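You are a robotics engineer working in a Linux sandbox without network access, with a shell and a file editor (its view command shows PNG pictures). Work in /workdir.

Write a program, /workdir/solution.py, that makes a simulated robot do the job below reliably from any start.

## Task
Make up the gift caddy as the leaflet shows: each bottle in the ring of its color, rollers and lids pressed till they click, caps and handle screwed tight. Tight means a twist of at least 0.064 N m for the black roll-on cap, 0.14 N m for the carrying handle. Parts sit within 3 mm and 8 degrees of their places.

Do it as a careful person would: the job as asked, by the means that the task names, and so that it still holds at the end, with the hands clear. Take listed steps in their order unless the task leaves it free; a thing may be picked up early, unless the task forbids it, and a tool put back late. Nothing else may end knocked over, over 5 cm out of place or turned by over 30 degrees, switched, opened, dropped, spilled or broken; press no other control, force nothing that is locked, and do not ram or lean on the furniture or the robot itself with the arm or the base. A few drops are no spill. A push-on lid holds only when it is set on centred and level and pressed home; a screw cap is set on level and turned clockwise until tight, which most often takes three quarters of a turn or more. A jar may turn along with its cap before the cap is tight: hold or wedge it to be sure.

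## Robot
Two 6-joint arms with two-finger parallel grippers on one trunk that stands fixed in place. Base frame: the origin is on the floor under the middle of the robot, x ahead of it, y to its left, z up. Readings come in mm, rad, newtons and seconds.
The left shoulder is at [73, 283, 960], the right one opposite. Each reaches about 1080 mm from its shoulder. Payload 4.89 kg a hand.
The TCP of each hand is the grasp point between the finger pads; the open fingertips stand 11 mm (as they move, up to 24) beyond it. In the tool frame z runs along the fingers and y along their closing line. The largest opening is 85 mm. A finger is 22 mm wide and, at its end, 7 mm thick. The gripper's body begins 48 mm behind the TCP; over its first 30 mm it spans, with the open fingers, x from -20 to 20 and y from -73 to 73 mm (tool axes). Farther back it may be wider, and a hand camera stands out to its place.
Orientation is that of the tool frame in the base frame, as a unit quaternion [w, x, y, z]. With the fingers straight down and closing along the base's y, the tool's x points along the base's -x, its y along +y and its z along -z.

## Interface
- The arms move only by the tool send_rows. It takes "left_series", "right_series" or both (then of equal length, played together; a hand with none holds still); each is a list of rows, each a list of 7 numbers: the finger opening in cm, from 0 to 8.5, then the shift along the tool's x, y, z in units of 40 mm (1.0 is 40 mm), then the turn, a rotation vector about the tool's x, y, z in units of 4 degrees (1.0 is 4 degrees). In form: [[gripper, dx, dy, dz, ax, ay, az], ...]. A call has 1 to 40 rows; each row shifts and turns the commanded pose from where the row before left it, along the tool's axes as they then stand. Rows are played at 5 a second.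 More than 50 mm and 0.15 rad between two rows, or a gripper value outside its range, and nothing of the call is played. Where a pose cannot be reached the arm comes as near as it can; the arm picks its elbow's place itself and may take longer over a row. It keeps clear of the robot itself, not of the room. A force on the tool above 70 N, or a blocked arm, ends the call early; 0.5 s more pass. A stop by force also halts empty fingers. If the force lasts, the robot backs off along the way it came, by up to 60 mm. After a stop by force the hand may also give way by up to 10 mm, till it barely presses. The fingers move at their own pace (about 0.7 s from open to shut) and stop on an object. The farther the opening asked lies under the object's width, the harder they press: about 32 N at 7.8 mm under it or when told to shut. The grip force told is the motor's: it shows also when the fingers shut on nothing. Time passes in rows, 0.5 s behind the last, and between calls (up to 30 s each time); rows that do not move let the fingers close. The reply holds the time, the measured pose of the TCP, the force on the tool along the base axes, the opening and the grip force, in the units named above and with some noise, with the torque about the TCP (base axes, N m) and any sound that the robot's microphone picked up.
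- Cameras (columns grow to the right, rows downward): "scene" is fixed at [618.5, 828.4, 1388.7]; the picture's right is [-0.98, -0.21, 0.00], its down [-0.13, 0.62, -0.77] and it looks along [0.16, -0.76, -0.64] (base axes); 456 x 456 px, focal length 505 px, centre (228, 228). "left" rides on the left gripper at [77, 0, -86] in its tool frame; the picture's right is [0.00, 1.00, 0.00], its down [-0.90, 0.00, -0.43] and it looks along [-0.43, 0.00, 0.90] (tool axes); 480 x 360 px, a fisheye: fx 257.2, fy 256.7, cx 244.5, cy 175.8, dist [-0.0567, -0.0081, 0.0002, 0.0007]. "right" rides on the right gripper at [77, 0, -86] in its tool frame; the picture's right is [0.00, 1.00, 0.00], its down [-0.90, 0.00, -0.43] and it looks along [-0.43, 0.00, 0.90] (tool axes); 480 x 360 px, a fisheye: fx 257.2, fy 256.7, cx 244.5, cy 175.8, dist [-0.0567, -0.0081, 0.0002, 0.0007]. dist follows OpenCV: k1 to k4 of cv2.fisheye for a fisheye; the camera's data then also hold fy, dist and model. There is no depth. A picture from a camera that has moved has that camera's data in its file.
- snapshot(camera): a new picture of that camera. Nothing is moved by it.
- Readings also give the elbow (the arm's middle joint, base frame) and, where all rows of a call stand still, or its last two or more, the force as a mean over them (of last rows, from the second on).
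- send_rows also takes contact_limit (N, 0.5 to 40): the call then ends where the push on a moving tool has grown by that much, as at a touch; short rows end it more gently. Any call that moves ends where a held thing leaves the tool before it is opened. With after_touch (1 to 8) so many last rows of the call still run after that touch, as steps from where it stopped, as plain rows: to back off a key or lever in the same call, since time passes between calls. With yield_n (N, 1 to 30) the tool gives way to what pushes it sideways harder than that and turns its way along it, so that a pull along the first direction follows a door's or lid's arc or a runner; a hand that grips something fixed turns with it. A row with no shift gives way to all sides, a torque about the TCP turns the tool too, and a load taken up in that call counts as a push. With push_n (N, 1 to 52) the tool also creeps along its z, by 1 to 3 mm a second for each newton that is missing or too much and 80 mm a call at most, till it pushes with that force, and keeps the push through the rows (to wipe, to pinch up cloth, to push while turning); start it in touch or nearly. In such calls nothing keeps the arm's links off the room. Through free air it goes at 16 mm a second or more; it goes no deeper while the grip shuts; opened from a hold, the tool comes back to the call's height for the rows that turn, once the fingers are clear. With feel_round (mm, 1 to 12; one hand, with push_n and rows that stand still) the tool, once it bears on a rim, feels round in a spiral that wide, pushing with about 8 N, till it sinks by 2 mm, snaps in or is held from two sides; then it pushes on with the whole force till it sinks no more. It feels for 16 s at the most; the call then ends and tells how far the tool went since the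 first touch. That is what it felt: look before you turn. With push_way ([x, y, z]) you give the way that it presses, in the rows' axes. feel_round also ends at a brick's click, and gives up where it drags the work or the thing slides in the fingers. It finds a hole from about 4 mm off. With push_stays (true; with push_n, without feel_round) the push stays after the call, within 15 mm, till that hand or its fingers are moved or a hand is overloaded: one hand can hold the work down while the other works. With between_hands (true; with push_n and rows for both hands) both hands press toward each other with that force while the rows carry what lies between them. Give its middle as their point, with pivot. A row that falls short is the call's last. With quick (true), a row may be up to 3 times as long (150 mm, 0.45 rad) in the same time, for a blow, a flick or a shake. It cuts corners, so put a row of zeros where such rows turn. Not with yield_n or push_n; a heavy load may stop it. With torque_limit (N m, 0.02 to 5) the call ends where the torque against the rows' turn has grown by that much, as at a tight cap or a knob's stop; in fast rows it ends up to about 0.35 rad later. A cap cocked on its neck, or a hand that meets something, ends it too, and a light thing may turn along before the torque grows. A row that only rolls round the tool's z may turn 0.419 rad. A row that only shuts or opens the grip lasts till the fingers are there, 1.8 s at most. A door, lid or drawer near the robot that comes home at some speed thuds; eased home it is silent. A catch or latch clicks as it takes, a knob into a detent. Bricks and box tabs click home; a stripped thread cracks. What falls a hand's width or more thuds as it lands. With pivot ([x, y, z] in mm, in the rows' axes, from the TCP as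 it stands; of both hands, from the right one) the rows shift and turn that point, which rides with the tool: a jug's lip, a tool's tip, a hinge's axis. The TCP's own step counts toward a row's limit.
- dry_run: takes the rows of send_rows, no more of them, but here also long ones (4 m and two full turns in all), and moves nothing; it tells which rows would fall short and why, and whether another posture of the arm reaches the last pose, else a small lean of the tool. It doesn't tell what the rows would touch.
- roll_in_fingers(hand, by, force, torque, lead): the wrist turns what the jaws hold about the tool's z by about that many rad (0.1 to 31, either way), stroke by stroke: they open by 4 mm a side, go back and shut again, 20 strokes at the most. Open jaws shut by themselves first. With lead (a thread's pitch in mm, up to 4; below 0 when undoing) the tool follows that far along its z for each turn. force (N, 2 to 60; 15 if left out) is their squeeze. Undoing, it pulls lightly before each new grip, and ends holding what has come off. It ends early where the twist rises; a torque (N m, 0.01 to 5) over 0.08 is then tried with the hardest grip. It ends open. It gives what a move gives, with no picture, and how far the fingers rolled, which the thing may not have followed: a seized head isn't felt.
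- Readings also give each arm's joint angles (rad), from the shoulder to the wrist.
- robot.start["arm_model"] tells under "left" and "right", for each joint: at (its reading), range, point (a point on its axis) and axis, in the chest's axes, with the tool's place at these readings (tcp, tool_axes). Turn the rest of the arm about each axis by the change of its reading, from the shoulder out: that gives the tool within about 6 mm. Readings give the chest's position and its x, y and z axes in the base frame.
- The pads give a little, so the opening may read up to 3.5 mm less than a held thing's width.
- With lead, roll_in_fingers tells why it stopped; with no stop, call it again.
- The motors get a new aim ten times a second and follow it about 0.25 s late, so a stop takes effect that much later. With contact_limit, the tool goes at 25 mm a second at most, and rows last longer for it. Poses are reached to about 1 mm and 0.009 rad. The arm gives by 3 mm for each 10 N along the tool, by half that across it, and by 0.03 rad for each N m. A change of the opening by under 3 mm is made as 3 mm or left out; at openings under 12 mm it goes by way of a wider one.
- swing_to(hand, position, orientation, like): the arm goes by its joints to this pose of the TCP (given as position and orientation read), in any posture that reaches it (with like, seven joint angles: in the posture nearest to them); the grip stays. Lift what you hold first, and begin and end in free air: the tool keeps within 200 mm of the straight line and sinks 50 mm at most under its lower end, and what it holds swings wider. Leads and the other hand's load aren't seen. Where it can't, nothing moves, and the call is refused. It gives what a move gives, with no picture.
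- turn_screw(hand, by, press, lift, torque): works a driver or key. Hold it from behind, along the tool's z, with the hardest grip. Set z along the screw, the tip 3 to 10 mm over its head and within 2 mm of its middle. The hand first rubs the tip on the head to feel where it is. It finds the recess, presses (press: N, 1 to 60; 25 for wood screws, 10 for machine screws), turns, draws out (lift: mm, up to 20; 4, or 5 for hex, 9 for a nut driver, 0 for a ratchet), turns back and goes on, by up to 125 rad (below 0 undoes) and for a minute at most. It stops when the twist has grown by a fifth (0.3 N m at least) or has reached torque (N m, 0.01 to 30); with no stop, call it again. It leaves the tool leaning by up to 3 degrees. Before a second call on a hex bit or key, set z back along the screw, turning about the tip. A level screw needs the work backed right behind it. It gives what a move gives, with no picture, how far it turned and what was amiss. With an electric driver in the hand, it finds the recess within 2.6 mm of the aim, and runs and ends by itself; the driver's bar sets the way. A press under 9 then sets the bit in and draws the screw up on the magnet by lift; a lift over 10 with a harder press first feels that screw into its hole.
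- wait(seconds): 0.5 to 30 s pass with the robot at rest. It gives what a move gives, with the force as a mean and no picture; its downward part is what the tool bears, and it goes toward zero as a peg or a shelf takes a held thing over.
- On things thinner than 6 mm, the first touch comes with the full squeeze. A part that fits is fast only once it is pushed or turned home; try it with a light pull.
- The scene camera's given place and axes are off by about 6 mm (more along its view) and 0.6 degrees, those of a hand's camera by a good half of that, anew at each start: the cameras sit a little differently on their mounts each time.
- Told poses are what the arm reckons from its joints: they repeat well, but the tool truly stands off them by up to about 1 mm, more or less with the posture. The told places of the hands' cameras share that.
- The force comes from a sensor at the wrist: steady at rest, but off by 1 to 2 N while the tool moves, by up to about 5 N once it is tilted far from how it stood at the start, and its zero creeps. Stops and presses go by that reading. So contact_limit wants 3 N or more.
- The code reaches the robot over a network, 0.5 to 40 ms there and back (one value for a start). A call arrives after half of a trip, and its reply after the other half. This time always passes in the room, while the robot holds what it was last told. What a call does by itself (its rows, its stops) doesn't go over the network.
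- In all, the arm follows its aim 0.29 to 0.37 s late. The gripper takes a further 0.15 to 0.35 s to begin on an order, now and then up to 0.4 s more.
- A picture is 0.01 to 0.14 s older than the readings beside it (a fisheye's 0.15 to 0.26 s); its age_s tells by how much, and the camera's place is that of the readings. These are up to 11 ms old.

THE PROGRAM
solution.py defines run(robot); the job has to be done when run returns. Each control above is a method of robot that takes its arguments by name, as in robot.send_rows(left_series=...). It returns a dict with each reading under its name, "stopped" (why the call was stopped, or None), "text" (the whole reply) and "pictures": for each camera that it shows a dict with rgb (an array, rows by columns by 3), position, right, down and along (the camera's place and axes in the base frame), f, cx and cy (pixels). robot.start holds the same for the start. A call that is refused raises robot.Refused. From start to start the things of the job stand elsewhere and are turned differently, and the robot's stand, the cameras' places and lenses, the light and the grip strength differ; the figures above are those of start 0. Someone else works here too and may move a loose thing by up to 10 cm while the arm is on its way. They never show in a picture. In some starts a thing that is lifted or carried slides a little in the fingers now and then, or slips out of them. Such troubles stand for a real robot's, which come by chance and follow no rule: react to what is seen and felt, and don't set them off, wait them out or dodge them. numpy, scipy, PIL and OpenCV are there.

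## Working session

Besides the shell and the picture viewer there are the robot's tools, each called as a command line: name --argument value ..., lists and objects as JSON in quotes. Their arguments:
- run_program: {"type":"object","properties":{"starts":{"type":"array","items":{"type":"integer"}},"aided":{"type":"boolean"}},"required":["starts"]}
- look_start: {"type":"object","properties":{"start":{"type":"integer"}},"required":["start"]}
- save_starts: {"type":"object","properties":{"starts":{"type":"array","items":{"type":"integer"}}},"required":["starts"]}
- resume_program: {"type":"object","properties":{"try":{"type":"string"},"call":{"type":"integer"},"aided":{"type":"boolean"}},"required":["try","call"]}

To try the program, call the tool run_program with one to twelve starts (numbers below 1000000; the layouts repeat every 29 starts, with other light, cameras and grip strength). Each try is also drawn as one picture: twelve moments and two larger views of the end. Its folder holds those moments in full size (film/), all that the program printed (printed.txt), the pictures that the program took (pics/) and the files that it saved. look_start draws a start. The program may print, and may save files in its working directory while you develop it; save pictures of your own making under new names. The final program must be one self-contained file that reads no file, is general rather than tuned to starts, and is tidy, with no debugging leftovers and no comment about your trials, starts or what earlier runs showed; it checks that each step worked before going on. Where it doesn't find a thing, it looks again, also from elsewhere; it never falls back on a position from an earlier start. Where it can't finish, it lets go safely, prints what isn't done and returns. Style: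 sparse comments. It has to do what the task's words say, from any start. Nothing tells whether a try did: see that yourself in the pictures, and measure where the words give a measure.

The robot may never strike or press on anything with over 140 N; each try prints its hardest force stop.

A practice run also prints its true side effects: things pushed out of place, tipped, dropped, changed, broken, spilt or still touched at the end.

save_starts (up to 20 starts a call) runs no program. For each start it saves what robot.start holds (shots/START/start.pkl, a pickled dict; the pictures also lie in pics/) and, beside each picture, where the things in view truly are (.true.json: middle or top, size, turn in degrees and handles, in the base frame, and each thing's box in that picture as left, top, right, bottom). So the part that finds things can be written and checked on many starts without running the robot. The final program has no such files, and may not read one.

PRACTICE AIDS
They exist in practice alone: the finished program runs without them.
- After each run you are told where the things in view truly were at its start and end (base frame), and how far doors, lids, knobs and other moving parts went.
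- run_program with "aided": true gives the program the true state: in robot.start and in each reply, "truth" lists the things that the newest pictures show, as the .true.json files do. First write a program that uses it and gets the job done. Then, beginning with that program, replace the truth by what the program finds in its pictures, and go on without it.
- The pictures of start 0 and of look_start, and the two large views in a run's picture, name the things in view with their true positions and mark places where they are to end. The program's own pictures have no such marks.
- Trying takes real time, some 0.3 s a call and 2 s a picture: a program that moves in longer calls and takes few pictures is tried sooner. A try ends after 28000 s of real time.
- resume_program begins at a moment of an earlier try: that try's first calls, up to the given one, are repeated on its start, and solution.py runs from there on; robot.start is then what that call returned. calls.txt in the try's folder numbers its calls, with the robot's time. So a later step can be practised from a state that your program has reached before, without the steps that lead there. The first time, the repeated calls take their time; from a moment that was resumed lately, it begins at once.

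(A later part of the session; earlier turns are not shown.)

run_program --starts '[101,102,103,104,105,106,107,108,109,110,111,112]' --aided true

```text
start 101: the program ran to its end; ended at 2397 s after 1467 calls; force stops 0; side effects: none; picture: runs/030_start101/film.png
truly, at the start (base frame, mm): caddy block middle [741.0, -30.0, 752.0], turned 7.0 degrees; lavender roll-on bottle middle [921.0, 200.0, 787.0], turned -30.0 degrees; tea tree roll-on bottle middle [847.0, 211.0, 787.0], turned -103.0 degrees; rose roll-on bottle middle [981.0, 147.0, 753.0], turned -90.0 degrees; citrus roll-on bottle middle [886.0, 253.0, 787.0], turned -90.0 degrees; honey balm pot middle [660.0, -269.0, 757.0], turned -40.0 degrees; honey balm pot middle [836.0, -356.0, 767.0], turned -100.0 degrees; honey balm pot middle [815.0, -438.0, 767.0], turned -89.0 degrees; small honey dipper middle [893.0, -277.0, 794.0], turned -90.0 degrees; ball roller middle [698.0, 310.0, 758.0], turned 102.0 degrees; black roll-on cap middle [917.0, 368.0, 755.0], turned 126.0 degrees; ball roller middle [839.0, 259.0, 758.0], turned -34.0 degrees; black roll-on cap middle [821.0, 368.0, 755.0], turned -167.0 degrees; ball roller middle [768.0, 256.0, 758.0], turned -120.0 degrees; black roll-on cap middle [728.0, 380.0, 755.0], turned -173.0 degrees; ball roller middle [768.0, 89.0, 748.0], turned 52.0 degrees
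truly, at the end (base frame, mm): caddy block middle [742.0, -30.0, 752.0], turned 7.0 degrees; lavender roll-on bottle middle [653.0, 6.0, 786.0], turned -63.0 degrees; tea tree roll-on bottle middle [708.0, 13.0, 786.0], turned -116.0 degrees; rose roll-on bottle middle [764.0, 19.0, 786.0], turned 102.0 degrees; citrus roll-on bottle middle [821.0, 26.0, 786.0], turned -115.0 degrees; honey balm pot middle [676.0, -83.0, 766.0], turned -23.0 degrees; honey balm pot middle [818.0, -68.0, 766.0], turned -85.0 degrees; honey balm pot middle [747.0, -76.0, 766.0], turned -60.0 degrees; small honey dipper middle [891.0, -15.0, 749.0], turned 28.0 degrees; black roll-on cap middle [764.0, 19.0, 827.0], turned -122.0 degrees; black roll-on cap middle [821.0, 26.0, 827.0], turned -92.0 degrees; black roll-on cap middle [708.0, 13.0, 827.0], turned -17.0 degrees; black roll-on cap middle [653.0, 6.0, 827.0], turned 92.0 degrees; gold balm lid middle [818.0, -68.0, 781.0], turned 93.0 degrees; gold balm lid middle [747.0, -76.0, 781.0], turned -66.0 degrees; gold balm lid middle [676.0, -83.0, 781.0], turned 72.0 degrees
Not done: dipper, handle
['the bottle slipped out of the fingers', 'the green roller does not sit in its place', 'the roller is not where it was', 'the roller does not find its seat', 'the roller does not find its seat', 'the roller is not where it was']

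start 102: the program ran to its end; ended at 2334 s after 1313 calls; force stops 0; side effects: none; picture: runs/030_start102/film.png
truly, at the start (base frame, mm): caddy block middle [839.0, -55.0, 752.0], turned -93.0 degrees; lavender roll-on bottle middle [980.0, 260.0, 753.0], turned 87.0 degrees; tea tree roll-on bottle middle [752.0, 401.0, 753.0], turned 0.0 degrees; rose roll-on bottle middle [948.0, 212.0, 777.0], turned 44.0 degrees; citrus roll-on bottle middle [981.0, 186.0, 753.0], turned -89.0 degrees; honey balm pot middle [813.0, -250.0, 767.0], turned -90.0 degrees; honey balm pot middle [964.0, -320.0, 757.0], turned 63.0 degrees; honey balm pot middle [785.0, -486.0, 757.0], turned -118.0 degrees; small honey dipper middle [893.0, -275.0, 794.0], turned -90.0 degrees; ball roller middle [767.0, 306.0, 758.0], turned -62.0 degrees; black roll-on cap middle [839.0, 277.0, 765.0], turned -89.0 degrees; ball roller middle [877.0, 370.0, 748.0], turned 145.0 degrees; black roll-on cap middle [803.0, 376.0, 755.0], turned -55.0 degrees; ball roller middle [752.0, 207.0, 758.0], turned 50.0 degrees; black roll-on cap middle [862.0, 223.0, 765.0], turned -42.0 degrees; ball roller middle [810.0, 101.0, 750.0], turned -167.0 degrees
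truly, at the end (base frame, mm): caddy block middle [836.0, -54.0, 752.0], turned -93.0 degrees; lavender roll-on bottle middle [887.0, 28.0, 786.0], turned 84.0 degrees; tea tree roll-on bottle middle [884.0, -30.0, 786.0], turned -60.0 degrees; rose roll-on bottle middle [882.0, -84.0, 786.0], turned 30.0 degrees; citrus roll-on bottle middle [877.0, -140.0, 786.0], turned 102.0 degrees; honey balm pot middle [794.0, 21.0, 766.0], turned -74.0 degrees; honey balm pot middle [786.0, -123.0, 766.0], turned 76.0 degrees; honey balm pot middle [790.0, -52.0, 766.0], turned -87.0 degrees; small honey dipper middle [827.0, -76.0, 774.0], turned -10.0 degrees; ball roller middle [884.0, -30.0, 826.0], turned 102.0 degrees; black roll-on cap middle [887.0, 28.0, 827.0], turned 76.0 degrees; black roll-on cap middle [803.0, 376.0, 755.0], turned -55.0 degrees; ball roller middle [930.0, -4.0, 748.0], turned -72.0 degrees; black roll-on cap middle [862.0, 223.0, 765.0], turned -42.0 degrees; ball roller middle [997.0, 4.0, 748.0], turned 44.0 degrees; black roll-on cap middle [799.0, 190.0, 765.0], turned 156.0 degrees
Not done: green roller, rose roller, citrus roller, green cap, rose cap, citrus cap, dipper, handle
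['the fingers met something on the way to the bottle', 'the fingers met something on the way to the bottle', 'the fingers met something on the way to the bottle', 'the bottle does not find its seat', 'the bottle is not where it was', 'the green roller does not sit in its place']

start 103: the program ran to its end; ended at 1110 s after 652 calls; force stops 0; side effects: none; picture: runs/030_start103/film.png
truly, at the start (base frame, mm): caddy block middle [731.0, -63.0, 752.0], turned -86.0 degrees; lavender roll-on bottle middle [950.0, 210.0, 777.0], turned -102.0 degrees; tea tree roll-on bottle middle [908.0, 385.0, 753.0], turned -177.0 degrees; rose roll-on bottle middle [954.0, 147.0, 777.0], turned 17.0 degrees; citrus roll-on bottle middle [975.0, 255.0, 753.0], turned -93.0 degrees; honey balm pot middle [813.0, -250.0, 767.0], turned -90.0 degrees; honey balm pot middle [813.0, -325.0, 767.0], turned -90.0 degrees; honey balm pot middle [813.0, -400.0, 767.0], turned -90.0 degrees; small honey dipper middle [893.0, -275.0, 794.0], turned -90.0 degrees; ball roller middle [866.0, 231.0, 758.0], turned -146.0 degrees; black roll-on cap middle [776.0, 218.0, 765.0], turned 165.0 degrees; ball roller middle [730.0, 356.0, 748.0], turned 75.0 degrees; black roll-on cap middle [719.0, 384.0, 755.0], turned 170.0 degrees; ball roller middle [848.0, 277.0, 758.0], turned 157.0 degrees; black roll-on cap middle [825.0, 225.0, 765.0], turned -121.0 degrees; ball roller middle [733.0, 141.0, 765.0], turned -90.0 degrees
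truly, at the end (base frame, mm): caddy block middle [730.0, -63.0, 752.0], turned -86.0 degrees; lavender roll-on bottle middle [771.0, 23.0, 786.0], turned -111.0 degrees; tea tree roll-on bottle middle [774.0, -32.0, 786.0], turned 177.0 degrees; rose roll-on bottle middle [778.0, -89.0, 786.0], turned -12.0 degrees; citrus roll-on bottle middle [781.0, -144.0, 786.0], turned -47.0 degrees; honey balm pot middle [813.0, -250.0, 767.0], turned -90.0 degrees; honey balm pot middle [813.0, -325.0, 767.0], turned -90.0 degrees; honey balm pot middle [813.0, -400.0, 767.0], turned -90.0 degrees; small honey dipper middle [893.0, -275.0, 794.0], turned -90.0 degrees; ball roller middle [862.0, 232.0, 758.0], turned 175.0 degrees; black roll-on cap middle [776.0, 218.0, 765.0], turned 165.0 degrees; ball roller middle [730.0, 356.0, 748.0], turned 75.0 degrees; black roll-on cap middle [719.0, 384.0, 755.0], turned 170.0 degrees; ball roller middle [741.0, 6.0, 773.0], turned 132.0 degrees; black roll-on cap middle [825.0, 225.0, 765.0], turned -121.0 degrees; ball roller middle [733.0, 141.0, 765.0], turned -90.0 degrees
Not done: lavender roller, green roller, rose roller, citrus roller, lavender cap, green cap, rose cap, citrus cap, pot, pot, pot, lid, lid, lid, dipper, handle
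['the bottle does not find its seat', 'the bottle does not find its seat', 'the bottle does not find its seat', 'the bottle is not where it was', 'the bottle is not where it was', 'the bottle is not where it was']

start 104: the program ran to its end; ended at 2370 s after 1504 calls; force stops 0; side effects: none; picture: runs/030_start104/film.png
truly, at the start (base frame, mm): caddy block middle [786.0, -2.0, 752.0], turned 119.0 degrees; lavender roll-on bottle middle [886.0, 247.0, 787.0], turned -90.0 degrees; tea tree roll-on bottle middle [813.0, 431.0, 777.0], turned -77.0 degrees; rose roll-on bottle middle [951.0, 184.0, 777.0], turned -53.0 degrees; citrus roll-on bottle middle [916.0, 299.0, 787.0], turned 23.0 degrees; honey balm pot middle [835.0, -193.0, 767.0], turned -34.0 degrees; honey balm pot middle [813.0, -275.0, 767.0], turned -90.0 degrees; honey balm pot middle [780.0, -388.0, 767.0], turned 164.0 degrees; small honey dipper middle [893.0, -225.0, 794.0], turned -90.0 degrees; ball roller middle [772.0, 298.0, 758.0], turned 59.0 degrees; black roll-on cap middle [699.0, 264.0, 765.0], turned 3.0 degrees; ball roller middle [892.0, 415.0, 748.0], turned -94.0 degrees; black roll-on cap middle [769.0, 374.0, 765.0], turned 177.0 degrees; ball roller middle [772.0, 264.0, 758.0], turned 6.0 degrees; black roll-on cap middle [808.0, 247.0, 765.0], turned -90.0 degrees; ball roller middle [733.0, 191.0, 765.0], turned -90.0 degrees
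truly, at the end (base frame, mm): caddy block middle [785.0, -3.0, 752.0], turned 119.0 degrees; lavender roll-on bottle middle [785.0, -98.0, 786.0], turned -121.0 degrees; tea tree roll-on bottle middle [758.0, -50.0, 786.0], turned -127.0 degrees; rose roll-on bottle middle [731.0, 0.0, 786.0], turned -59.0 degrees; citrus roll-on bottle middle [705.0, 48.0, 786.0], turned 18.0 degrees; honey balm pot middle [791.0, 83.0, 766.0], turned -19.0 degrees; honey balm pot middle [860.0, -43.0, 766.0], turned -75.0 degrees; honey balm pot middle [826.0, 19.0, 766.0], turned -167.0 degrees; small honey dipper middle [750.0, 9.0, 774.0], turned -172.0 degrees; black roll-on cap middle [758.0, -50.0, 827.0], turned 153.0 degrees; black roll-on cap middle [785.0, -98.0, 827.0], turned -33.0 degrees; black roll-on cap middle [731.0, 0.0, 827.0], turned 101.0 degrees; black roll-on cap middle [705.0, 48.0, 827.0], turned 79.0 degrees; gold balm lid middle [860.0, -43.0, 781.0], turned 85.0 degrees; gold balm lid middle [826.0, 19.0, 781.0], turned 4.0 degrees; gold balm lid middle [791.0, 83.0, 781.0], turned 168.0 degrees
Not done: dipper, handle
['the roller is not where it was', 'the roller does not find its seat', 'the roller is not where it was', 'the roller does not find its seat', 'the roller does not find its seat', 'the lavender roller does not sit in its place']

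start 105: the program ran to its end; ended at 598 s after 316 calls; force stops 0; side effects: none; picture: runs/030_start105/film.png
truly, at the start (base frame, mm): caddy block middle [806.0, 39.0, 752.0], turned -88.0 degrees; lavender roll-on bottle middle [886.0, 297.0, 787.0], turned -90.0 degrees; tea tree roll-on bottle middle [819.0, 483.0, 753.0], turned 2.0 degrees; rose roll-on bottle middle [977.0, 285.0, 763.0], turned -89.0 degrees; citrus roll-on bottle middle [968.0, 384.0, 777.0], turned -129.0 degrees; honey balm pot middle [966.0, -231.0, 757.0], turned -81.0 degrees; honey balm pot middle [795.0, -229.0, 767.0], turned -89.0 degrees; honey balm pot middle [796.0, -304.0, 767.0], turned -89.0 degrees; small honey dipper middle [874.0, -178.0, 794.0], turned -89.0 degrees; ball roller middle [795.0, 472.0, 750.0], turned -116.0 degrees; black roll-on cap middle [852.0, 485.0, 755.0], turned -93.0 degrees; ball roller middle [775.0, 393.0, 758.0], turned 36.0 degrees; black roll-on cap middle [833.0, 362.0, 765.0], turned -40.0 degrees; ball roller middle [702.0, 307.0, 758.0], turned 58.0 degrees; black roll-on cap middle [808.0, 297.0, 765.0], turned -90.0 degrees; ball roller middle [757.0, 193.0, 748.0], turned 124.0 degrees
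truly, at the end (base frame, mm): caddy block middle [806.0, 39.0, 752.0], turned -87.0 degrees; lavender roll-on bottle middle [848.0, 125.0, 786.0], turned -116.0 degrees; tea tree roll-on bottle middle [850.0, 69.0, 786.0], turned -57.0 degrees; rose roll-on bottle middle [853.0, 13.0, 786.0], turned -89.0 degrees; citrus roll-on bottle middle [856.0, -43.0, 786.0], turned -172.0 degrees; honey balm pot middle [966.0, -231.0, 757.0], turned -81.0 degrees; honey balm pot middle [795.0, -229.0, 767.0], turned -89.0 degrees; honey balm pot middle [796.0, -304.0, 767.0], turned -89.0 degrees; small honey dipper middle [874.0, -178.0, 794.0], turned -89.0 degrees; ball roller middle [825.0, 112.0, 773.0], turned -39.0 degrees; black roll-on cap middle [852.0, 485.0, 755.0], turned -93.0 degrees; ball roller middle [775.0, 393.0, 758.0], turned 36.0 degrees; black roll-on cap middle [833.0, 362.0, 765.0], turned -40.0 degrees; ball roller middle [702.0, 307.0, 758.0], turned 58.0 degrees; black roll-on cap middle [808.0, 297.0, 765.0], turned -90.0 degrees; ball roller middle [757.0, 193.0, 748.0], turned 124.0 degrees
Not done: lavender roller, green roller, rose roller, citrus roller, lavender cap, green cap, rose cap, citrus cap, pot, pot, pot, lid, lid, lid, dipper, handle
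['the lavender roller does not sit in its place', 'the roller does not find its seat', 'there is no place for the roller', 'there is no place for the roller', 'there is no place for the roller', 'there is no place for the roller']

start 106: the program ran to its end; ended at 745 s after 433 calls; force stops 0; side effects: none; picture: runs/030_start106/film.png
truly, at the start (base frame, mm): caddy block middle [734.0, 76.0, 752.0], turned 169.0 degrees; lavender roll-on bottle middle [960.0, 275.0, 777.0], turned -80.0 degrees; tea tree roll-on bottle middle [796.0, 411.0, 787.0], turned -150.0 degrees; rose roll-on bottle middle [918.0, 256.0, 787.0], turned 2.0 degrees; citrus roll-on bottle middle [950.0, 385.0, 777.0], turned 66.0 degrees; honey balm pot middle [813.0, -150.0, 767.0], turned -90.0 degrees; honey balm pot middle [813.0, -225.0, 767.0], turned -90.0 degrees; honey balm pot middle [747.0, -394.0, 757.0], turned 139.0 degrees; small honey dipper middle [893.0, -175.0, 794.0], turned -90.0 degrees; ball roller middle [771.0, 466.0, 748.0], turned -136.0 degrees; black roll-on cap middle [813.0, 469.0, 755.0], turned 119.0 degrees; ball roller middle [777.0, 306.0, 758.0], turned 12.0 degrees; black roll-on cap middle [851.0, 319.0, 765.0], turned 100.0 degrees; ball roller middle [870.0, 462.0, 748.0], turned -5.0 degrees; black roll-on cap middle [917.0, 462.0, 755.0], turned 114.0 degrees; ball roller middle [840.0, 200.0, 748.0], turned -67.0 degrees
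truly, at the end (base frame, mm): caddy block middle [734.0, 76.0, 752.0], turned 169.0 degrees; lavender roll-on bottle middle [808.0, 14.0, 786.0], turned -114.0 degrees; tea tree roll-on bottle middle [752.0, 26.0, 786.0], turned -178.0 degrees; rose roll-on bottle middle [698.0, 37.0, 786.0], turned -8.0 degrees; citrus roll-on bottle middle [643.0, 46.0, 786.0], turned 41.0 degrees; honey balm pot middle [807.0, -152.0, 767.0], turned -88.0 degrees; honey balm pot middle [809.0, -227.0, 767.0], turned -88.0 degrees; honey balm pot middle [747.0, -394.0, 757.0], turned 139.0 degrees; small honey dipper middle [887.0, -174.0, 794.0], turned -89.0 degrees; ball roller middle [698.0, 37.0, 826.0], turned -43.0 degrees; black roll-on cap middle [813.0, 469.0, 755.0], turned 119.0 degrees; ball roller middle [808.0, 14.0, 826.0], turned -102.0 degrees; black roll-on cap middle [851.0, 319.0, 765.0], turned 100.0 degrees; ball roller middle [752.0, 26.0, 826.0], turned 49.0 degrees; black roll-on cap middle [917.0, 462.0, 755.0], turned 114.0 degrees; black roll-on cap middle [776.0, 234.0, 765.0], turned 179.0 degrees
Not done: citrus roller, lavender cap, green cap, rose cap, citrus cap, pot, pot, pot, lid, lid, lid, dipper, handle
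['the roller is not where it was', 'the roller is not where it was', 'the roller slipped out of the fingers', 'there is no place for the roller', 'there is no place for the roller', 'there is no place for the roller']

start 107: the program ran to its end; ended at 3578 s after 2108 calls; force stops 0; side effects: none; picture: runs/030_start107/film.png
truly, at the start (base frame, mm): caddy block middle [810.0, 20.0, 752.0], turned -3.0 degrees; lavender roll-on bottle middle [887.0, 256.0, 787.0], turned -85.0 degrees; tea tree roll-on bottle middle [782.0, 407.0, 777.0], turned 135.0 degrees; rose roll-on bottle middle [978.0, 268.0, 753.0], turned -85.0 degrees; citrus roll-on bottle middle [942.0, 328.0, 777.0], turned 166.0 degrees; honey balm pot middle [813.0, -200.0, 767.0], turned -90.0 degrees; honey balm pot middle [952.0, -238.0, 762.0], turned 88.0 degrees; honey balm pot middle [757.0, -327.0, 767.0], turned -163.0 degrees; small honey dipper middle [893.0, -225.0, 794.0], turned -90.0 degrees; ball roller middle [828.0, 266.0, 758.0], turned 33.0 degrees; black roll-on cap middle [785.0, 241.0, 765.0], turned -97.0 degrees; ball roller middle [709.0, 241.0, 758.0], turned -13.0 degrees; black roll-on cap middle [702.0, 347.0, 765.0], turned 122.0 degrees; ball roller middle [728.0, 423.0, 748.0], turned -16.0 degrees; black roll-on cap middle [840.0, 372.0, 765.0], turned -109.0 degrees; ball roller middle [771.0, 124.0, 748.0], turned -142.0 degrees
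truly, at the end (base frame, mm): caddy block middle [809.0, 20.0, 752.0], turned -3.0 degrees; lavender roll-on bottle middle [727.0, 70.0, 786.0], turned -102.0 degrees; tea tree roll-on bottle middle [784.0, 68.0, 786.0], turned 94.0 degrees; rose roll-on bottle middle [840.0, 64.0, 786.0], turned 151.0 degrees; citrus roll-on bottle middle [896.0, 63.0, 786.0], turned 152.0 degrees; honey balm pot middle [808.0, -27.0, 766.0], turned -78.0 degrees; honey balm pot middle [735.0, -24.0, 766.0], turned -151.0 degrees; small honey dipper middle [992.0, 12.0, 749.0], turned -18.0 degrees; black roll-on cap middle [727.0, 70.0, 827.0], turned 68.0 degrees; black roll-on cap middle [896.0, 63.0, 827.0], turned -92.0 degrees; black roll-on cap middle [840.0, 64.0, 827.0], turned 48.0 degrees; black roll-on cap middle [784.0, 68.0, 827.0], turned 85.0 degrees; gold balm lid middle [808.0, -27.0, 781.0], turned 18.0 degrees; gold balm lid middle [735.0, -24.0, 781.0], turned -152.0 degrees; gold balm lid middle [880.0, -30.0, 781.0], turned -155.0 degrees; carrying handle middle [922.0, -310.0, 757.0], turned 50.0 degrees
Not done: citrus cap, dipper, handle
['the fingers missed the roller', 'the roller does not find its seat', 'the citrus cap does not sit in its place', 'no citrus cap was found', 'no citrus cap was found', 'no citrus cap was found']

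start 108: the program ran to its end; ended at 3247 s after 2050 calls; force stops 0; side effects: none; picture: runs/030_start108/film.png
truly, at the start (base frame, mm): caddy block middle [804.0, -50.0, 752.0], turned -100.0 degrees; lavender roll-on bottle middle [977.0, 240.0, 787.0], turned -73.0 degrees; tea tree roll-on bottle middle [895.0, 362.0, 777.0], turned 68.0 degrees; rose roll-on bottle middle [975.0, 197.0, 787.0], turned 99.0 degrees; citrus roll-on bottle middle [936.0, 253.0, 787.0], turned -90.0 degrees; honey balm pot middle [823.0, -250.0, 767.0], turned -128.0 degrees; honey balm pot middle [904.0, -334.0, 767.0], turned 144.0 degrees; honey balm pot middle [831.0, -499.0, 757.0], turned -79.0 degrees; small honey dipper middle [956.0, -273.0, 794.0], turned -91.0 degrees; ball roller middle [769.0, 269.0, 758.0], turned 98.0 degrees; black roll-on cap middle [842.0, 254.0, 765.0], turned -95.0 degrees; ball roller middle [815.0, 330.0, 758.0], turned -1.0 degrees; black roll-on cap middle [848.0, 356.0, 755.0], turned -1.0 degrees; ball roller middle [951.0, 363.0, 748.0], turned 94.0 degrees; black roll-on cap middle [748.0, 384.0, 755.0], turned 41.0 degrees; ball roller middle [783.0, 141.0, 765.0], turned -90.0 degrees
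truly, at the end (base frame, mm): caddy block middle [803.0, -50.0, 752.0], turned -100.0 degrees; lavender roll-on bottle middle [862.0, 24.0, 786.0], turned -45.0 degrees; tea tree roll-on bottle middle [853.0, -30.0, 786.0], turned 81.0 degrees; rose roll-on bottle middle [843.0, -86.0, 786.0], turned 54.0 degrees; citrus roll-on bottle middle [834.0, -140.0, 786.0], turned -156.0 degrees; honey balm pot middle [770.0, 28.0, 766.0], turned -99.0 degrees; honey balm pot middle [758.0, -41.0, 766.0], turned 157.0 degrees; honey balm pot middle [746.0, -113.0, 766.0], turned -32.0 degrees; small honey dipper middle [825.0, -54.0, 774.0], turned 171.0 degrees; ball roller middle [696.0, -332.0, 748.0], turned 71.0 degrees; black roll-on cap middle [862.0, 24.0, 827.0], turned 66.0 degrees; black roll-on cap middle [843.0, -86.0, 827.0], turned 60.0 degrees; black roll-on cap middle [853.0, -30.0, 827.0], turned -165.0 degrees; black roll-on cap middle [863.0, 85.0, 753.0], turned -178.0 degrees; gold balm lid middle [746.0, -113.0, 781.0], turned 141.0 degrees; gold balm lid middle [758.0, -41.0, 781.0], turned -48.0 degrees
Not done: citrus roller, citrus cap, dipper, handle
['the rose roller does not sit in its place', 'the roller is not where it was', 'the citrus roller does not sit in its place', 'the roller is not where it was', 'no citrus roller was found', 'no citrus roller was found']

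start 109: the program ran to its end; ended at 910 s after 558 calls; force stops 0; side effects: none; picture: runs/030_start109/film.png
truly, at the start (base frame, mm): caddy block middle [802.0, -50.0, 752.0], turned -38.0 degrees; lavender roll-on bottle middle [966.0, 151.0, 765.0], turned -87.0 degrees; tea tree roll-on bottle middle [780.0, 288.0, 787.0], turned 92.0 degrees; rose roll-on bottle middle [963.0, 284.0, 777.0], turned 166.0 degrees; citrus roll-on bottle middle [920.0, 218.0, 787.0], turned 127.0 degrees; honey balm pot middle [794.0, -237.0, 767.0], turned -156.0 degrees; honey balm pot middle [953.0, -373.0, 757.0], turned 174.0 degrees; honey balm pot middle [830.0, -459.0, 763.0], turned 17.0 degrees; small honey dipper middle [893.0, -275.0, 794.0], turned -90.0 degrees; ball roller middle [805.0, 377.0, 748.0], turned -3.0 degrees; black roll-on cap middle [706.0, 377.0, 755.0], turned 0.0 degrees; ball roller middle [871.0, 366.0, 748.0], turned 59.0 degrees; black roll-on cap middle [847.0, 375.0, 753.0], turned 177.0 degrees; ball roller middle [845.0, 197.0, 758.0], turned 33.0 degrees; black roll-on cap middle [763.0, 220.0, 765.0], turned -142.0 degrees; ball roller middle [759.0, 122.0, 758.0], turned 66.0 degrees
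truly, at the end (base frame, mm): caddy block middle [803.0, -50.0, 752.0], turned -38.0 degrees; lavender roll-on bottle middle [765.0, 38.0, 786.0], turned -147.0 degrees; tea tree roll-on bottle middle [809.0, 3.0, 786.0], turned 70.0 degrees; rose roll-on bottle middle [854.0, -30.0, 786.0], turned 156.0 degrees; citrus roll-on bottle middle [897.0, -64.0, 786.0], turned 95.0 degrees; honey balm pot middle [794.0, -237.0, 767.0], turned -156.0 degrees; honey balm pot middle [953.0, -373.0, 757.0], turned 174.0 degrees; honey balm pot middle [830.0, -459.0, 763.0], turned 17.0 degrees; small honey dipper middle [893.0, -275.0, 794.0], turned -90.0 degrees; ball roller middle [803.0, -102.0, 773.0], turned -105.0 degrees; black roll-on cap middle [706.0, 377.0, 755.0], turned 0.0 degrees; ball roller middle [871.0, 366.0, 748.0], turned 59.0 degrees; black roll-on cap middle [847.0, 375.0, 753.0], turned 177.0 degrees; ball roller middle [765.0, 38.0, 826.0], turned 57.0 degrees; black roll-on cap middle [763.0, 220.0, 765.0], turned -142.0 degrees; ball roller middle [876.0, -25.0, 773.0], turned 9.0 degrees
Not done: green roller, rose roller, citrus roller, lavender cap, green cap, rose cap, citrus cap, pot, pot, pot, lid, lid, lid, dipper, handle
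['the bottle slipped out of the fingers', 'the roller does not find its seat', 'the roller does not find its seat', 'the rose roller does not sit in its place', 'the rose roller does not sit in its place', 'the roller does not find its seat']

start 110: the program ran to its end; ended at 797 s after 446 calls; force stops 0; side effects: none; picture: runs/030_start110/film.png
truly, at the start (base frame, mm): caddy block middle [828.0, 47.0, 752.0], turned -98.0 degrees; lavender roll-on bottle middle [974.0, 381.0, 753.0], turned -90.0 degrees; tea tree roll-on bottle middle [732.0, 454.0, 777.0], turned 139.0 degrees; rose roll-on bottle middle [972.0, 254.0, 771.0], turned 115.0 degrees; citrus roll-on bottle middle [982.0, 337.0, 753.0], turned -88.0 degrees; honey balm pot middle [800.0, -143.0, 767.0], turned -55.0 degrees; honey balm pot middle [720.0, -245.0, 767.0], turned 74.0 degrees; honey balm pot middle [821.0, -374.0, 757.0], turned 102.0 degrees; small honey dipper middle [893.0, -175.0, 794.0], turned -90.0 degrees; ball roller middle [753.0, 387.0, 758.0], turned -72.0 degrees; black roll-on cap middle [847.0, 455.0, 755.0], turned 90.0 degrees; ball roller middle [789.0, 434.0, 758.0], turned -27.0 degrees; black roll-on cap middle [764.0, 308.0, 765.0], turned -133.0 degrees; ball roller middle [841.0, 413.0, 758.0], turned -35.0 degrees; black roll-on cap middle [833.0, 298.0, 765.0], turned -21.0 degrees; ball roller middle [744.0, 113.0, 748.0], turned 106.0 degrees
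truly, at the end (base frame, mm): caddy block middle [826.0, 47.0, 752.0], turned -98.0 degrees; lavender roll-on bottle middle [884.0, 124.0, 786.0], turned -161.0 degrees; tea tree roll-on bottle middle [876.0, 69.0, 786.0], turned 81.0 degrees; rose roll-on bottle middle [868.0, 13.0, 786.0], turned 169.0 degrees; citrus roll-on bottle middle [860.0, -42.0, 786.0], turned -102.0 degrees; honey balm pot middle [800.0, -143.0, 767.0], turned -55.0 degrees; honey balm pot middle [720.0, -245.0, 767.0], turned 74.0 degrees; honey balm pot middle [821.0, -374.0, 757.0], turned 102.0 degrees; small honey dipper middle [893.0, -175.0, 794.0], turned -90.0 degrees; ball roller middle [778.0, 129.0, 757.0], turned 18.0 degrees; black roll-on cap middle [847.0, 455.0, 755.0], turned 90.0 degrees; ball roller middle [789.0, 434.0, 758.0], turned -27.0 degrees; black roll-on cap middle [764.0, 308.0, 765.0], turned -133.0 degrees; ball roller middle [884.0, 124.0, 826.0], turned -153.0 degrees; black roll-on cap middle [833.0, 298.0, 765.0], turned -21.0 degrees; ball roller middle [743.0, 119.0, 748.0], turned 106.0 degrees
Not done: green roller, rose roller, citrus roller, lavender cap, green cap, rose cap, citrus cap, pot, pot, pot, lid, lid, lid, dipper, handle
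['the roller is not where it was', 'the roller is not where it was', 'the roller does not find its seat', 'the roller does not find its seat', 'there is no place for the roller', 'there is no place for the roller']

start 111: the program ran to its end; ended at 4345 s after 2642 calls; force stops 0; side effects: none; picture: runs/030_start111/film.png
truly, at the start (base frame, mm): caddy block middle [812.0, -77.0, 752.0], turned 20.0 degrees; lavender roll-on bottle middle [981.0, 238.0, 753.0], turned -100.0 degrees; tea tree roll-on bottle middle [912.0, 332.0, 787.0], turned -75.0 degrees; rose roll-on bottle middle [978.0, 160.0, 753.0], turned 94.0 degrees; citrus roll-on bottle middle [967.0, 188.0, 777.0], turned 177.0 degrees; honey balm pot middle [772.0, -245.0, 767.0], turned 86.0 degrees; honey balm pot middle [656.0, -273.0, 757.0], turned 61.0 degrees; honey balm pot middle [779.0, -485.0, 757.0], turned 127.0 degrees; small honey dipper middle [893.0, -275.0, 794.0], turned -90.0 degrees; ball roller middle [892.0, 371.0, 748.0], turned -31.0 degrees; black roll-on cap middle [847.0, 302.0, 765.0], turned 90.0 degrees; ball roller middle [759.0, 377.0, 748.0], turned -163.0 degrees; black roll-on cap middle [801.0, 303.0, 765.0], turned 123.0 degrees; ball roller middle [712.0, 287.0, 758.0], turned -89.0 degrees; black roll-on cap middle [808.0, 197.0, 765.0], turned -90.0 degrees; ball roller middle [789.0, 123.0, 758.0], turned 0.0 degrees
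truly, at the end (base frame, mm): caddy block middle [854.0, -23.0, 752.0], turned 26.0 degrees; lavender roll-on bottle middle [691.0, -169.0, 753.0], turned 90.0 degrees; tea tree roll-on bottle middle [809.0, 6.0, 786.0], turned -95.0 degrees; rose roll-on bottle middle [859.0, 31.0, 786.0], turned -9.0 degrees; citrus roll-on bottle middle [910.0, 55.0, 786.0], turned 172.0 degrees; honey balm pot middle [809.0, -96.0, 766.0], turned 105.0 degrees; small honey dipper middle [938.0, 14.0, 794.0], turned -35.0 degrees; black roll-on cap middle [650.0, -169.0, 753.0], turned -90.0 degrees; black roll-on cap middle [859.0, 31.0, 827.0], turned -82.0 degrees; black roll-on cap middle [809.0, 6.0, 827.0], turned 82.0 degrees; black roll-on cap middle [910.0, 55.0, 827.0], turned 24.0 degrees; gold balm lid middle [939.0, -34.0, 781.0], turned -100.0 degrees; gold balm lid middle [809.0, -96.0, 781.0], turned -70.0 degrees; gold balm lid middle [873.0, -64.0, 781.0], turned -79.0 degrees; carrying handle middle [854.0, -23.0, 820.0], turned -169.0 degrees
Not done: rose cap, handle
['the bottle is not where it was', 'the bottle is not where it was', 'the bottle is not where it was', 'the roller is not where it was', 'the roller does not find its seat', 'the roller does not find its seat']

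start 112: the program ran to its end; ended at 565 s after 344 calls; force stops 0; side effects: none; picture: runs/030_start112/film.png
truly, at the start (base frame, mm): caddy block middle [811.0, -59.0, 752.0], turned -3.0 degrees; lavender roll-on bottle middle [886.0, 197.0, 787.0], turned -90.0 degrees; tea tree roll-on bottle middle [844.0, 251.0, 787.0], turned -105.0 degrees; rose roll-on bottle middle [979.0, 226.0, 753.0], turned -91.0 degrees; citrus roll-on bottle middle [950.0, 158.0, 777.0], turned -99.0 degrees; honey balm pot middle [948.0, -258.0, 762.0], turned -54.0 degrees; honey balm pot middle [744.0, -255.0, 767.0], turned 76.0 degrees; honey balm pot middle [713.0, -472.0, 757.0], turned -166.0 degrees; small honey dipper middle [893.0, -275.0, 794.0], turned -90.0 degrees; ball roller middle [715.0, 188.0, 758.0], turned -89.0 degrees; black roll-on cap middle [916.0, 356.0, 755.0], turned 103.0 degrees; ball roller middle [713.0, 326.0, 758.0], turned 143.0 degrees; black roll-on cap middle [767.0, 334.0, 765.0], turned 171.0 degrees; ball roller middle [818.0, 198.0, 758.0], turned 156.0 degrees; black roll-on cap middle [858.0, 361.0, 755.0], turned -7.0 degrees; ball roller middle [770.0, 132.0, 758.0], turned 42.0 degrees
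truly, at the end (base frame, mm): caddy block middle [810.0, -58.0, 752.0], turned -3.0 degrees; lavender roll-on bottle middle [729.0, -8.0, 786.0], turned -109.0 degrees; tea tree roll-on bottle middle [784.0, -11.0, 786.0], turned -116.0 degrees; rose roll-on bottle middle [840.0, -13.0, 786.0], turned 87.0 degrees; citrus roll-on bottle middle [895.0, -17.0, 786.0], turned -109.0 degrees; honey balm pot middle [948.0, -258.0, 762.0], turned -54.0 degrees; honey balm pot middle [744.0, -255.0, 767.0], turned 76.0 degrees; honey balm pot middle [713.0, -472.0, 757.0], turned -166.0 degrees; small honey dipper middle [893.0, -275.0, 794.0], turned -90.0 degrees; ball roller middle [715.0, 187.0, 758.0], turned -21.0 degrees; black roll-on cap middle [916.0, 356.0, 755.0], turned 103.0 degrees; ball roller middle [715.0, 330.0, 758.0], turned 64.0 degrees; black roll-on cap middle [767.0, 334.0, 765.0], turned 170.0 degrees; ball roller middle [726.0, -111.0, 757.0], turned -46.0 degrees; black roll-on cap middle [858.0, 361.0, 755.0], turned -7.0 degrees; ball roller middle [729.0, -8.0, 826.0], turned -78.0 degrees
Not done: green roller, rose roller, citrus roller, lavender cap, green cap, rose cap, citrus cap, pot, pot, pot, lid, lid, lid, dipper, handle
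['the roller does not find its seat', 'the roller does not find its seat', 'there is no place for the roller', 'there is no place for the roller', 'there is no place for the roller', 'there is no place for the roller']
```

```bash
cd /workdir; cat dev/t4.log | tail -4; ps aux | grep train.py | head -2; for d in runs/030_*; do echo $d; grep TROUBLE $d/log.txt | cut -c8- | sort | uniq -c | sort -rn | head -9 | sed 's/TROUBLE//' | tr -s ' ' | tr '\n' ';'; echo; done
```

```text
8423 0.70 84 226 136 146 82 329 222 84 45 205 74 209 92 87 103 98 76 120 151
10249 0.80 75 207 121 131 71 301 182 77 39 193 67 185 85 78 94 93 73 110 138
11822 0.90 70 192 104 116 61 282 157 69 34 177 61 170 78 69 86 86 69 101 126
13176 63 175 96 101 55 252 138 65 30 169 55 150 71 63 76 81 67 95 115
agent     8119  0.0  0.0   4324  2684 ?        S    01:01   0:00 grep train.py
runs/030_start101
 25 there is no place for the dipper; 2 the roller is not where it was; 2 the roller does not find its seat; 2 the dipper does not find its seat; 1 the lid slipped out of the fingers; 1 the green roller does not sit in its place; 1 the dipper is not where it was; 1 the cap slipped out of the fingers; 1 the caddy cannot be looked at;
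runs/030_start102
 32 no grasp reaches the roller; 24 there is no place for the dipper; 3 the fingers met something on the way to the bottle; 2 the dipper is not where it was; 2 the dipper does not find its seat; 1 the rose roller does not sit in its place; 1 the roller slipped out of the fingers; 1 the roller does not find its seat; 1 the green roller does not sit in its place;
runs/030_start103
 123 there is no place for the roller; 4 the bottle is not where it was; 3 the bottle does not find its seat; 1 the roller is not where it was; 1 the roller has shifted in the fingers; 1 the roller does not find its seat; 1 the caddy cannot be looked at;
runs/030_start104
 26 there is no place for the dipper; 4 the roller is not where it was; 3 the roller does not find its seat; 2 the dipper does not find its seat; 1 the lavender roller does not sit in its place; 1 the caddy cannot be looked at;
runs/030_start105
 123 there is no place for the roller; 1 the roller does not find its seat; 1 the lavender roller does not sit in its place; 1 the caddy cannot be looked at;
runs/030_start106
 126 there is no place for the roller; 2 the roller is not where it was; 1 the roller slipped out of the fingers; 1 the caddy cannot be looked at;
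runs/030_start107
 27 there is no place for the dipper; 12 no citrus cap was found; 1 the roller does not find its seat; 1 the fingers missed the roller; 1 the dipper has shifted in the fingers; 1 the citrus cap does not sit in its place; 1 the caddy cannot be looked at;
runs/030_start108
 26 there is no place for the dipper; 7 no citrus roller was found; 3 the roller is not where it was; 2 the dipper does not find its seat; 2 the citrus roller does not sit in its place; 1 the rose roller does not sit in its place; 1 the caddy cannot be looked at;
runs/030_start109
 119 there is no place for the roller; 4 the roller does not find its seat; 2 the rose roller does not sit in its place; 1 the caddy cannot be looked at; 1 the bottle slipped out of the fingers;
runs/030_start110
 122 there is no place for the roller; 2 the roller is not where it was; 2 the roller does not find its seat; 1 the caddy cannot be looked at;
runs/030_start111
 11 no handle was found; 5 the cap is not where it was; 4 the caddy is not where it was; 3 the bottle is not where it was; 2 the roller does not find its seat; 1 the rose cap does not sit in its place; 1 the roller is not where it was; 1 the handle is not where it was; 1 the handle does not sit in its place;
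runs/030_start112
 124 there is no place for the roller; 2 the roller does not find its seat; 1 the caddy cannot be looked at;
```

```bash
cd /workdir; sed -n '/-- lavender roller/,$p' runs/030_start112/log.txt | cut -c1-170 | head -120
```

```text
 280.9 -- lavender roller (-84, 46) real 429 cpu 33
 298.4 pick right roller [775.4, 130.9, 758.0] [-0.7, -0.71, 0.0] lean 45 open 34
 308.2  load dp [0.0, 0.0, 0.0] da 0.0 agree 0.34
 308.2  got 16.0
 317.4  load dp [-3.09, 0.0, 2.75] da 6.8 agree 0.51
 317.4  gauge dp [-3.09, 0.0, 2.75] target [0.3, -0.54] agree [0.51, 0.03, 0.24, 0.77]
 320.3  load dp [-0.06, 0.0, -1.3] da 1.2 agree 0.54
 320.3  gauge dp [-0.06, 0.0, -1.3] target [-0.05, 0.76] agree [0.54, 0.08, 0.22, 0.74]
 324.2    #204 probe r [744.9, -23.4, 851.8] F [3.26, 4.95, 0.39] Tz 0.64 w 16.0  
 326.2    #205 probe r [744.6, -23.3, 847.4] F [4.64, 4.95, 0.39] Tz 0.73 w 16.0  
 327.6    #206 probe r [744.6, -23.2, 845.1] F [4.2, 4.91, 0.63] Tz 0.69 w 16.0  
 331.4  confirm roller [-0.32, 0.07, -1.8] tilt 0.2 agree 0.59
 331.4 -- lavender roller (-84, 46) real 500 cpu 36
 344.6    #215 press l [728.4, -7.7, 866.8] F [0.75, -0.17, 0.1] Tz 0.04 w 0.0  
 345.9    #216 press l [728.5, -7.7, 863.8] F [0.64, -0.16, 0.27] Tz 0.02 w 0.0  
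 347.3    #217 press l [728.2, -7.2, 862.5] F [0.8, -0.41, 3.76] Tz 0.03 w 0.0  
 348.7    #218 press l [728.7, -7.4, 862.2] F [0.45, 0.05, 8.66] Tz 0.04 w 0.0  
 350.1    #219 press l [728.9, -7.1, 862.0] F [0.41, -0.06, 12.5] Tz 0.03 w 0.0  
 351.5    #220 press l [729.2, -7.5, 860.9] F [-0.36, -0.35, 16.44] Tz 0.03 w 0.0 snap 
 352.9    #221 press l [729.7, -7.9, 860.8] F [-1.07, 0.28, 21.83] Tz 0.03 w 0.0  
 354.8    #222 press l [728.0, -7.4, 892.1] F [0.82, -0.16, -0.12] Tz 0.0 w 0.0  
 354.8 -- green roller (-28, 46) real 526 cpu 37
 364.6 pick left roller [819.1, 202.2, 758.0] [0.96, -0.28, -0.0] lean 15 open 34
 374.4  load dp [-4.44, 0.0, 7.88] da 24.4 agree 0.66
 374.4  got 16.0
 382.4  load dp [0.0, 0.0, 0.0] da 0.0 agree 0.40
 382.4  gauge dp [0.0, 0.0, 0.0] target [0.07, -0.59] agree [0.4, 0.0, 0.88, 0.7]
 385.2  load dp [1.78, -0.0, -0.74] da 0.6 agree 0.54
 385.2  gauge dp [1.78, -0.0, -0.74] target [-0.21, -0.07] agree [0.54, 0.11, 0.89, 0.68]
 389.2    #246 probe l [769.4, -7.2, 857.5] F [1.15, 0.25, -0.29] Tz -0.11 w 16.0  
 391.2    #247 probe l [769.5, -7.2, 854.8] F [1.11, 0.34, 2.15] Tz -0.12 w 16.0  
 392.6    #248 probe l [769.5, -7.3, 854.7] F [0.94, 0.42, 4.7] Tz -0.11 w 16.0  
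 393.6    #249 probe l [769.4, -7.1, 857.6] F [1.5, 0.1, -0.6] Tz -0.13 w 16.0  
 394.7    #250 probe l [770.7, -7.3, 857.7] F [1.14, -0.13, -0.7] Tz -0.08 w 16.0  
 396.7    #251 probe l [770.0, -6.7, 854.4] F [1.0, -0.44, 1.86] Tz -0.08 w 16.0  
 397.5    #252 probe l [770.0, -6.6, 857.0] F [1.2, 0.1, -1.0] Tz -0.11 w 16.0  
 398.7    #253 probe l [769.2, -5.7, 857.3] F [1.18, -0.1, -0.92] Tz -0.09 w 16.0  
 400.7    #254 probe l [769.4, -5.7, 854.9] F [1.31, 0.39, 3.07] Tz -0.14 w 16.0  
 401.4    #255 probe l [769.2, -5.7, 856.9] F [1.6, 0.2, -0.5] Tz -0.14 w 16.0  
 402.6    #256 probe l [768.3, -6.8, 857.1] F [1.45, 0.09, -0.41] Tz -0.11 w 16.0  
 404.6    #257 probe l [768.3, -6.6, 855.3] F [0.91, 0.15, 3.03] Tz -0.1 w 16.0  
 405.4    #258 probe l [768.3, -6.6, 856.7] F [1.1, 0.4, -0.6] Tz -0.14 w 16.0  
 406.6    #259 probe l [769.3, -7.5, 857.6] F [0.99, 0.26, -0.75] Tz -0.12 w 16.0  
 408.6    #260 probe l [769.1, -7.7, 855.0] F [0.61, 0.41, 3.36] Tz -0.16 w 16.0  
 409.4    #261 probe l [769.2, -7.7, 857.0] F [0.9, 0.4, -0.9] Tz -0.13 w 16.0  
 410.5    #262 probe l [770.1, -5.6, 857.2] F [1.1, 0.08, -0.36] Tz -0.09 w 16.0  
 412.5    #263 probe l [769.8, -5.5, 854.9] F [0.98, 0.65, 3.43] Tz -0.16 w 16.0  
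 413.3    #264 probe l [769.9, -5.8, 856.7] F [1.6, 0.4, -0.6] Tz -0.15 w 16.0  
 414.5    #265 probe l [768.4, -5.6, 857.1] F [1.27, 0.2, -0.4] Tz -0.1 w 16.0  
 416.5    #266 probe l [767.8, -5.0, 855.2] F [1.51, 0.13, 3.15] Tz -0.12 w 16.0  
 417.3    #267 probe l [767.8, -5.0, 857.1] F [1.2, 0.2, -0.8] Tz -0.13 w 16.0  
 418.4    #268 probe l [766.8, -5.4, 857.2] F [1.19, 0.17, -0.53] Tz -0.14 w 16.0  
 420.4    #269 probe l [766.9, -5.7, 855.6] F [0.89, 0.5, 4.5] Tz -0.12 w 16.0  
 421.2    #270 probe l [766.8, -5.5, 856.6] F [1.0, 0.1, -0.8] Tz -0.11 w 16.0  
 422.4    #271 probe l [766.6, -7.4, 857.2] F [1.03, 0.36, -0.87] Tz -0.15 w 16.0  
 424.4    #272 probe l [766.3, -7.3, 855.7] F [0.92, 0.33, 4.86] Tz -0.11 w 16.0  
 425.2    #273 probe l [766.3, -7.5, 856.5] F [1.5, 0.2, -0.6] Tz -0.13 w 16.0  
 426.4    #274 probe l [767.7, -7.5, 856.6] F [1.29, 0.25, -0.12] Tz -0.12 w 16.0  
 428.3    #275 probe l [767.7, -7.9, 855.4] F [0.75, 0.17, 4.81] Tz -0.12 w 16.0  
 429.1    #276 probe l [767.6, -7.8, 856.2] F [1.0, -0.1, -0.7] Tz -0.09 w 16.0  
 430.3    #277 probe l [768.8, -7.5, 857.1] F [0.93, 0.27, -0.29] Tz -0.13 w 16.0  
 432.3    #278 probe l [768.5, -7.6, 855.1] F [0.68, 0.24, 5.05] Tz -0.12 w 16.0  
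 433.2    #279 probe l [768.8, -7.4, 857.0] F [0.7, 0.1, -0.7] Tz -0.11 w 16.0  
 433.2 TROUBLE the roller does not find its seat
 438.4 -- green roller (-28, 46) real 616 cpu 39
 441.2  load dp [-1.42, 0.0, -0.97] da 0.4 agree 0.52
 441.2  gauge dp [-1.42, 0.0, -0.97] target [0.04, 0.24] agree [0.52, 0.01, 0.88, 0.7]
 443.9  load dp [0.0, 0.0, 0.0] da 0.0 agree 0.28
 443.9  gauge dp [0.0, 0.0, 0.0] target [-0.03, -0.09] agree [0.28, 0.08, 0.89, 0.7]
 447.9    #293 probe l [770.2, -8.0, 856.4] F [1.13, 0.27, -0.53] Tz -0.12 w 15.6  
 449.8    #294 probe l [769.3, -7.4, 855.1] F [1.68, -0.35, 4.58] Tz -0.13 w 15.6  
 450.6    #295 probe l [769.3, -7.5, 855.9] F [1.2, 0.1, -0.7] Tz -0.1 w 15.6  
 451.8    #296 probe l [770.6, -7.9, 856.0] F [1.03, 0.09, -0.67] Tz -0.11 w 15.6  
 453.8    #297 probe l [770.5, -7.9, 854.9] F [0.77, 0.16, 4.33] Tz -0.1 w 15.6  
 454.6    #298 probe l [770.4, -7.6, 855.5] F [1.2, 0.2, -0.8] Tz -0.12 w 15.6  
 455.8    #299 probe l [769.8, -6.7, 855.9] F [1.11, 0.17, -0.77] Tz -0.1 w 15.6  
 457.7    #300 probe l [769.6, -7.0, 854.9] F [0.81, 0.05, 4.63] Tz -0.05 w 15.6  
 458.5    #301 probe l [769.6, -7.1, 855.5] F [0.9, 0.0, -0.9] Tz -0.08 w 15.6  
 459.7    #302 probe l [768.9, -7.7, 855.7] F [1.05, 0.09, -0.99] Tz -0.1 w 15.6  
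 461.7    #303 probe l [768.3, -7.5, 855.4] F [0.79, 0.18, 5.93] Tz -0.1 w 15.6  
 462.5    #304 probe l [768.2, -7.5, 855.6] F [1.0, 0.2, 0.3] Tz -0.1 w 15.6  
 463.6    #305 probe l [768.7, -8.3, 856.5] F [0.9, 0.14, -0.49] Tz -0.1 w 15.6  
 465.6    #306 probe l [768.7, -8.5, 855.4] F [0.88, -0.02, 6.28] Tz -0.09 w 15.6  
 466.4    #307 probe l [768.7, -8.5, 855.5] F [1.3, 0.2, 0.3] Tz -0.11 w 15.6  
 467.6    #308 probe l [770.2, -7.1, 855.3] F [1.06, 0.09, -0.57] Tz -0.1 w 15.6  
 469.6    #309 probe l [770.4, -6.5, 854.7] F [0.75, 0.42, 5.69] Tz -0.11 w 15.6  
 470.4    #310 probe l [770.0, -6.6, 855.6] F [1.1, -0.1, -0.6] Tz -0.08 w 15.6  
 471.5    #311 probe l [768.6, -6.3, 855.7] F [1.38, 0.36, -0.45] Tz -0.16 w 15.6  
 473.5    #312 probe l [768.0, -5.8, 855.1] F [1.3, -0.27, 5.96] Tz -0.12 w 15.6  
 474.3    #313 probe l [768.3, -4.9, 855.4] F [1.4, 0.0, 0.2] Tz -0.13 w 15.6  
 475.5    #314 probe l [766.9, -6.4, 855.5] F [1.45, 0.08, -0.17] Tz -0.1 w 15.6  
 477.5    #315 probe l [767.3, -6.3, 855.2] F [1.8, 0.57, 5.96] Tz -0.09 w 15.6  
 478.2    #316 probe l [767.2, -6.3, 855.3] F [1.7, 0.1, 0.4] Tz -0.1 w 15.6  
 479.4    #317 probe l [766.8, -7.8, 855.8] F [1.66, 0.33, 0.06] Tz -0.14 w 15.6  
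 481.4    #318 probe l [767.1, -7.5, 855.5] F [1.9, 1.12, 5.89] Tz -0.12 w 15.6  
 482.2    #319 probe l [766.2, -8.3, 855.6] F [1.4, 0.2, 0.5] Tz -0.11 w 15.6  
 483.4    #320 probe l [768.2, -8.4, 855.5] F [1.12, -0.01, -0.12] Tz -0.09 w 15.6  
 485.4    #321 probe l [768.2, -8.3, 855.3] F [0.86, 0.43, 6.27] Tz -0.1 w 15.6  
 486.1    #322 probe l [768.1, -8.3, 855.4] F [1.1, -0.1, 0.4] Tz -0.08 w 15.6  
 487.3    #323 probe l [769.2, -8.0, 855.4] F [1.04, 0.2, -0.35] Tz -0.12 w 15.6  
 489.3    #324 probe l [769.1, -8.2, 855.1] F [0.59, 0.43, 5.89] Tz -0.12 w 15.6  
 490.1    #325 probe l [769.1, -8.2, 855.2] F [1.0, 0.3, 0.1] Tz -0.12 w 15.6  
 490.1 TROUBLE the roller does not find its seat
 495.3 -- green roller (-28, 46) real 686 cpu 39
 495.3 TROUBLE there is no place for the roller
 503.6 -- rose roller (28, 46) real 699 cpu 43
 503.6 TROUBLE there is no place for the roller
 509.3 -- rose roller (28, 46) real 708 cpu 46
 509.3 TROUBLE there is no place for the roller
 509.3 -- rose roller (28, 46) real 716 cpu 49
 509.3 TROUBLE there is no place for the roller
 509.3 -- citrus roller (84, 46) real 720 cpu 52
 509.3 TROUBLE there is no place for the roller
 509.3 -- citrus roller (84, 46) real 725 cpu 55
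 509.3 TROUBLE there is no place for the roller
 509.3 -- citrus roller (84, 46) real 728 cpu 58
 509.3 TROUBLE there is no place for the roller
 509.3 -- green roller (-28, 46) real 735 cpu 61
 509.3 TROUBLE there is no place for the roller
 509.3 -- green roller (-28, 46) real 744 cpu 64
```

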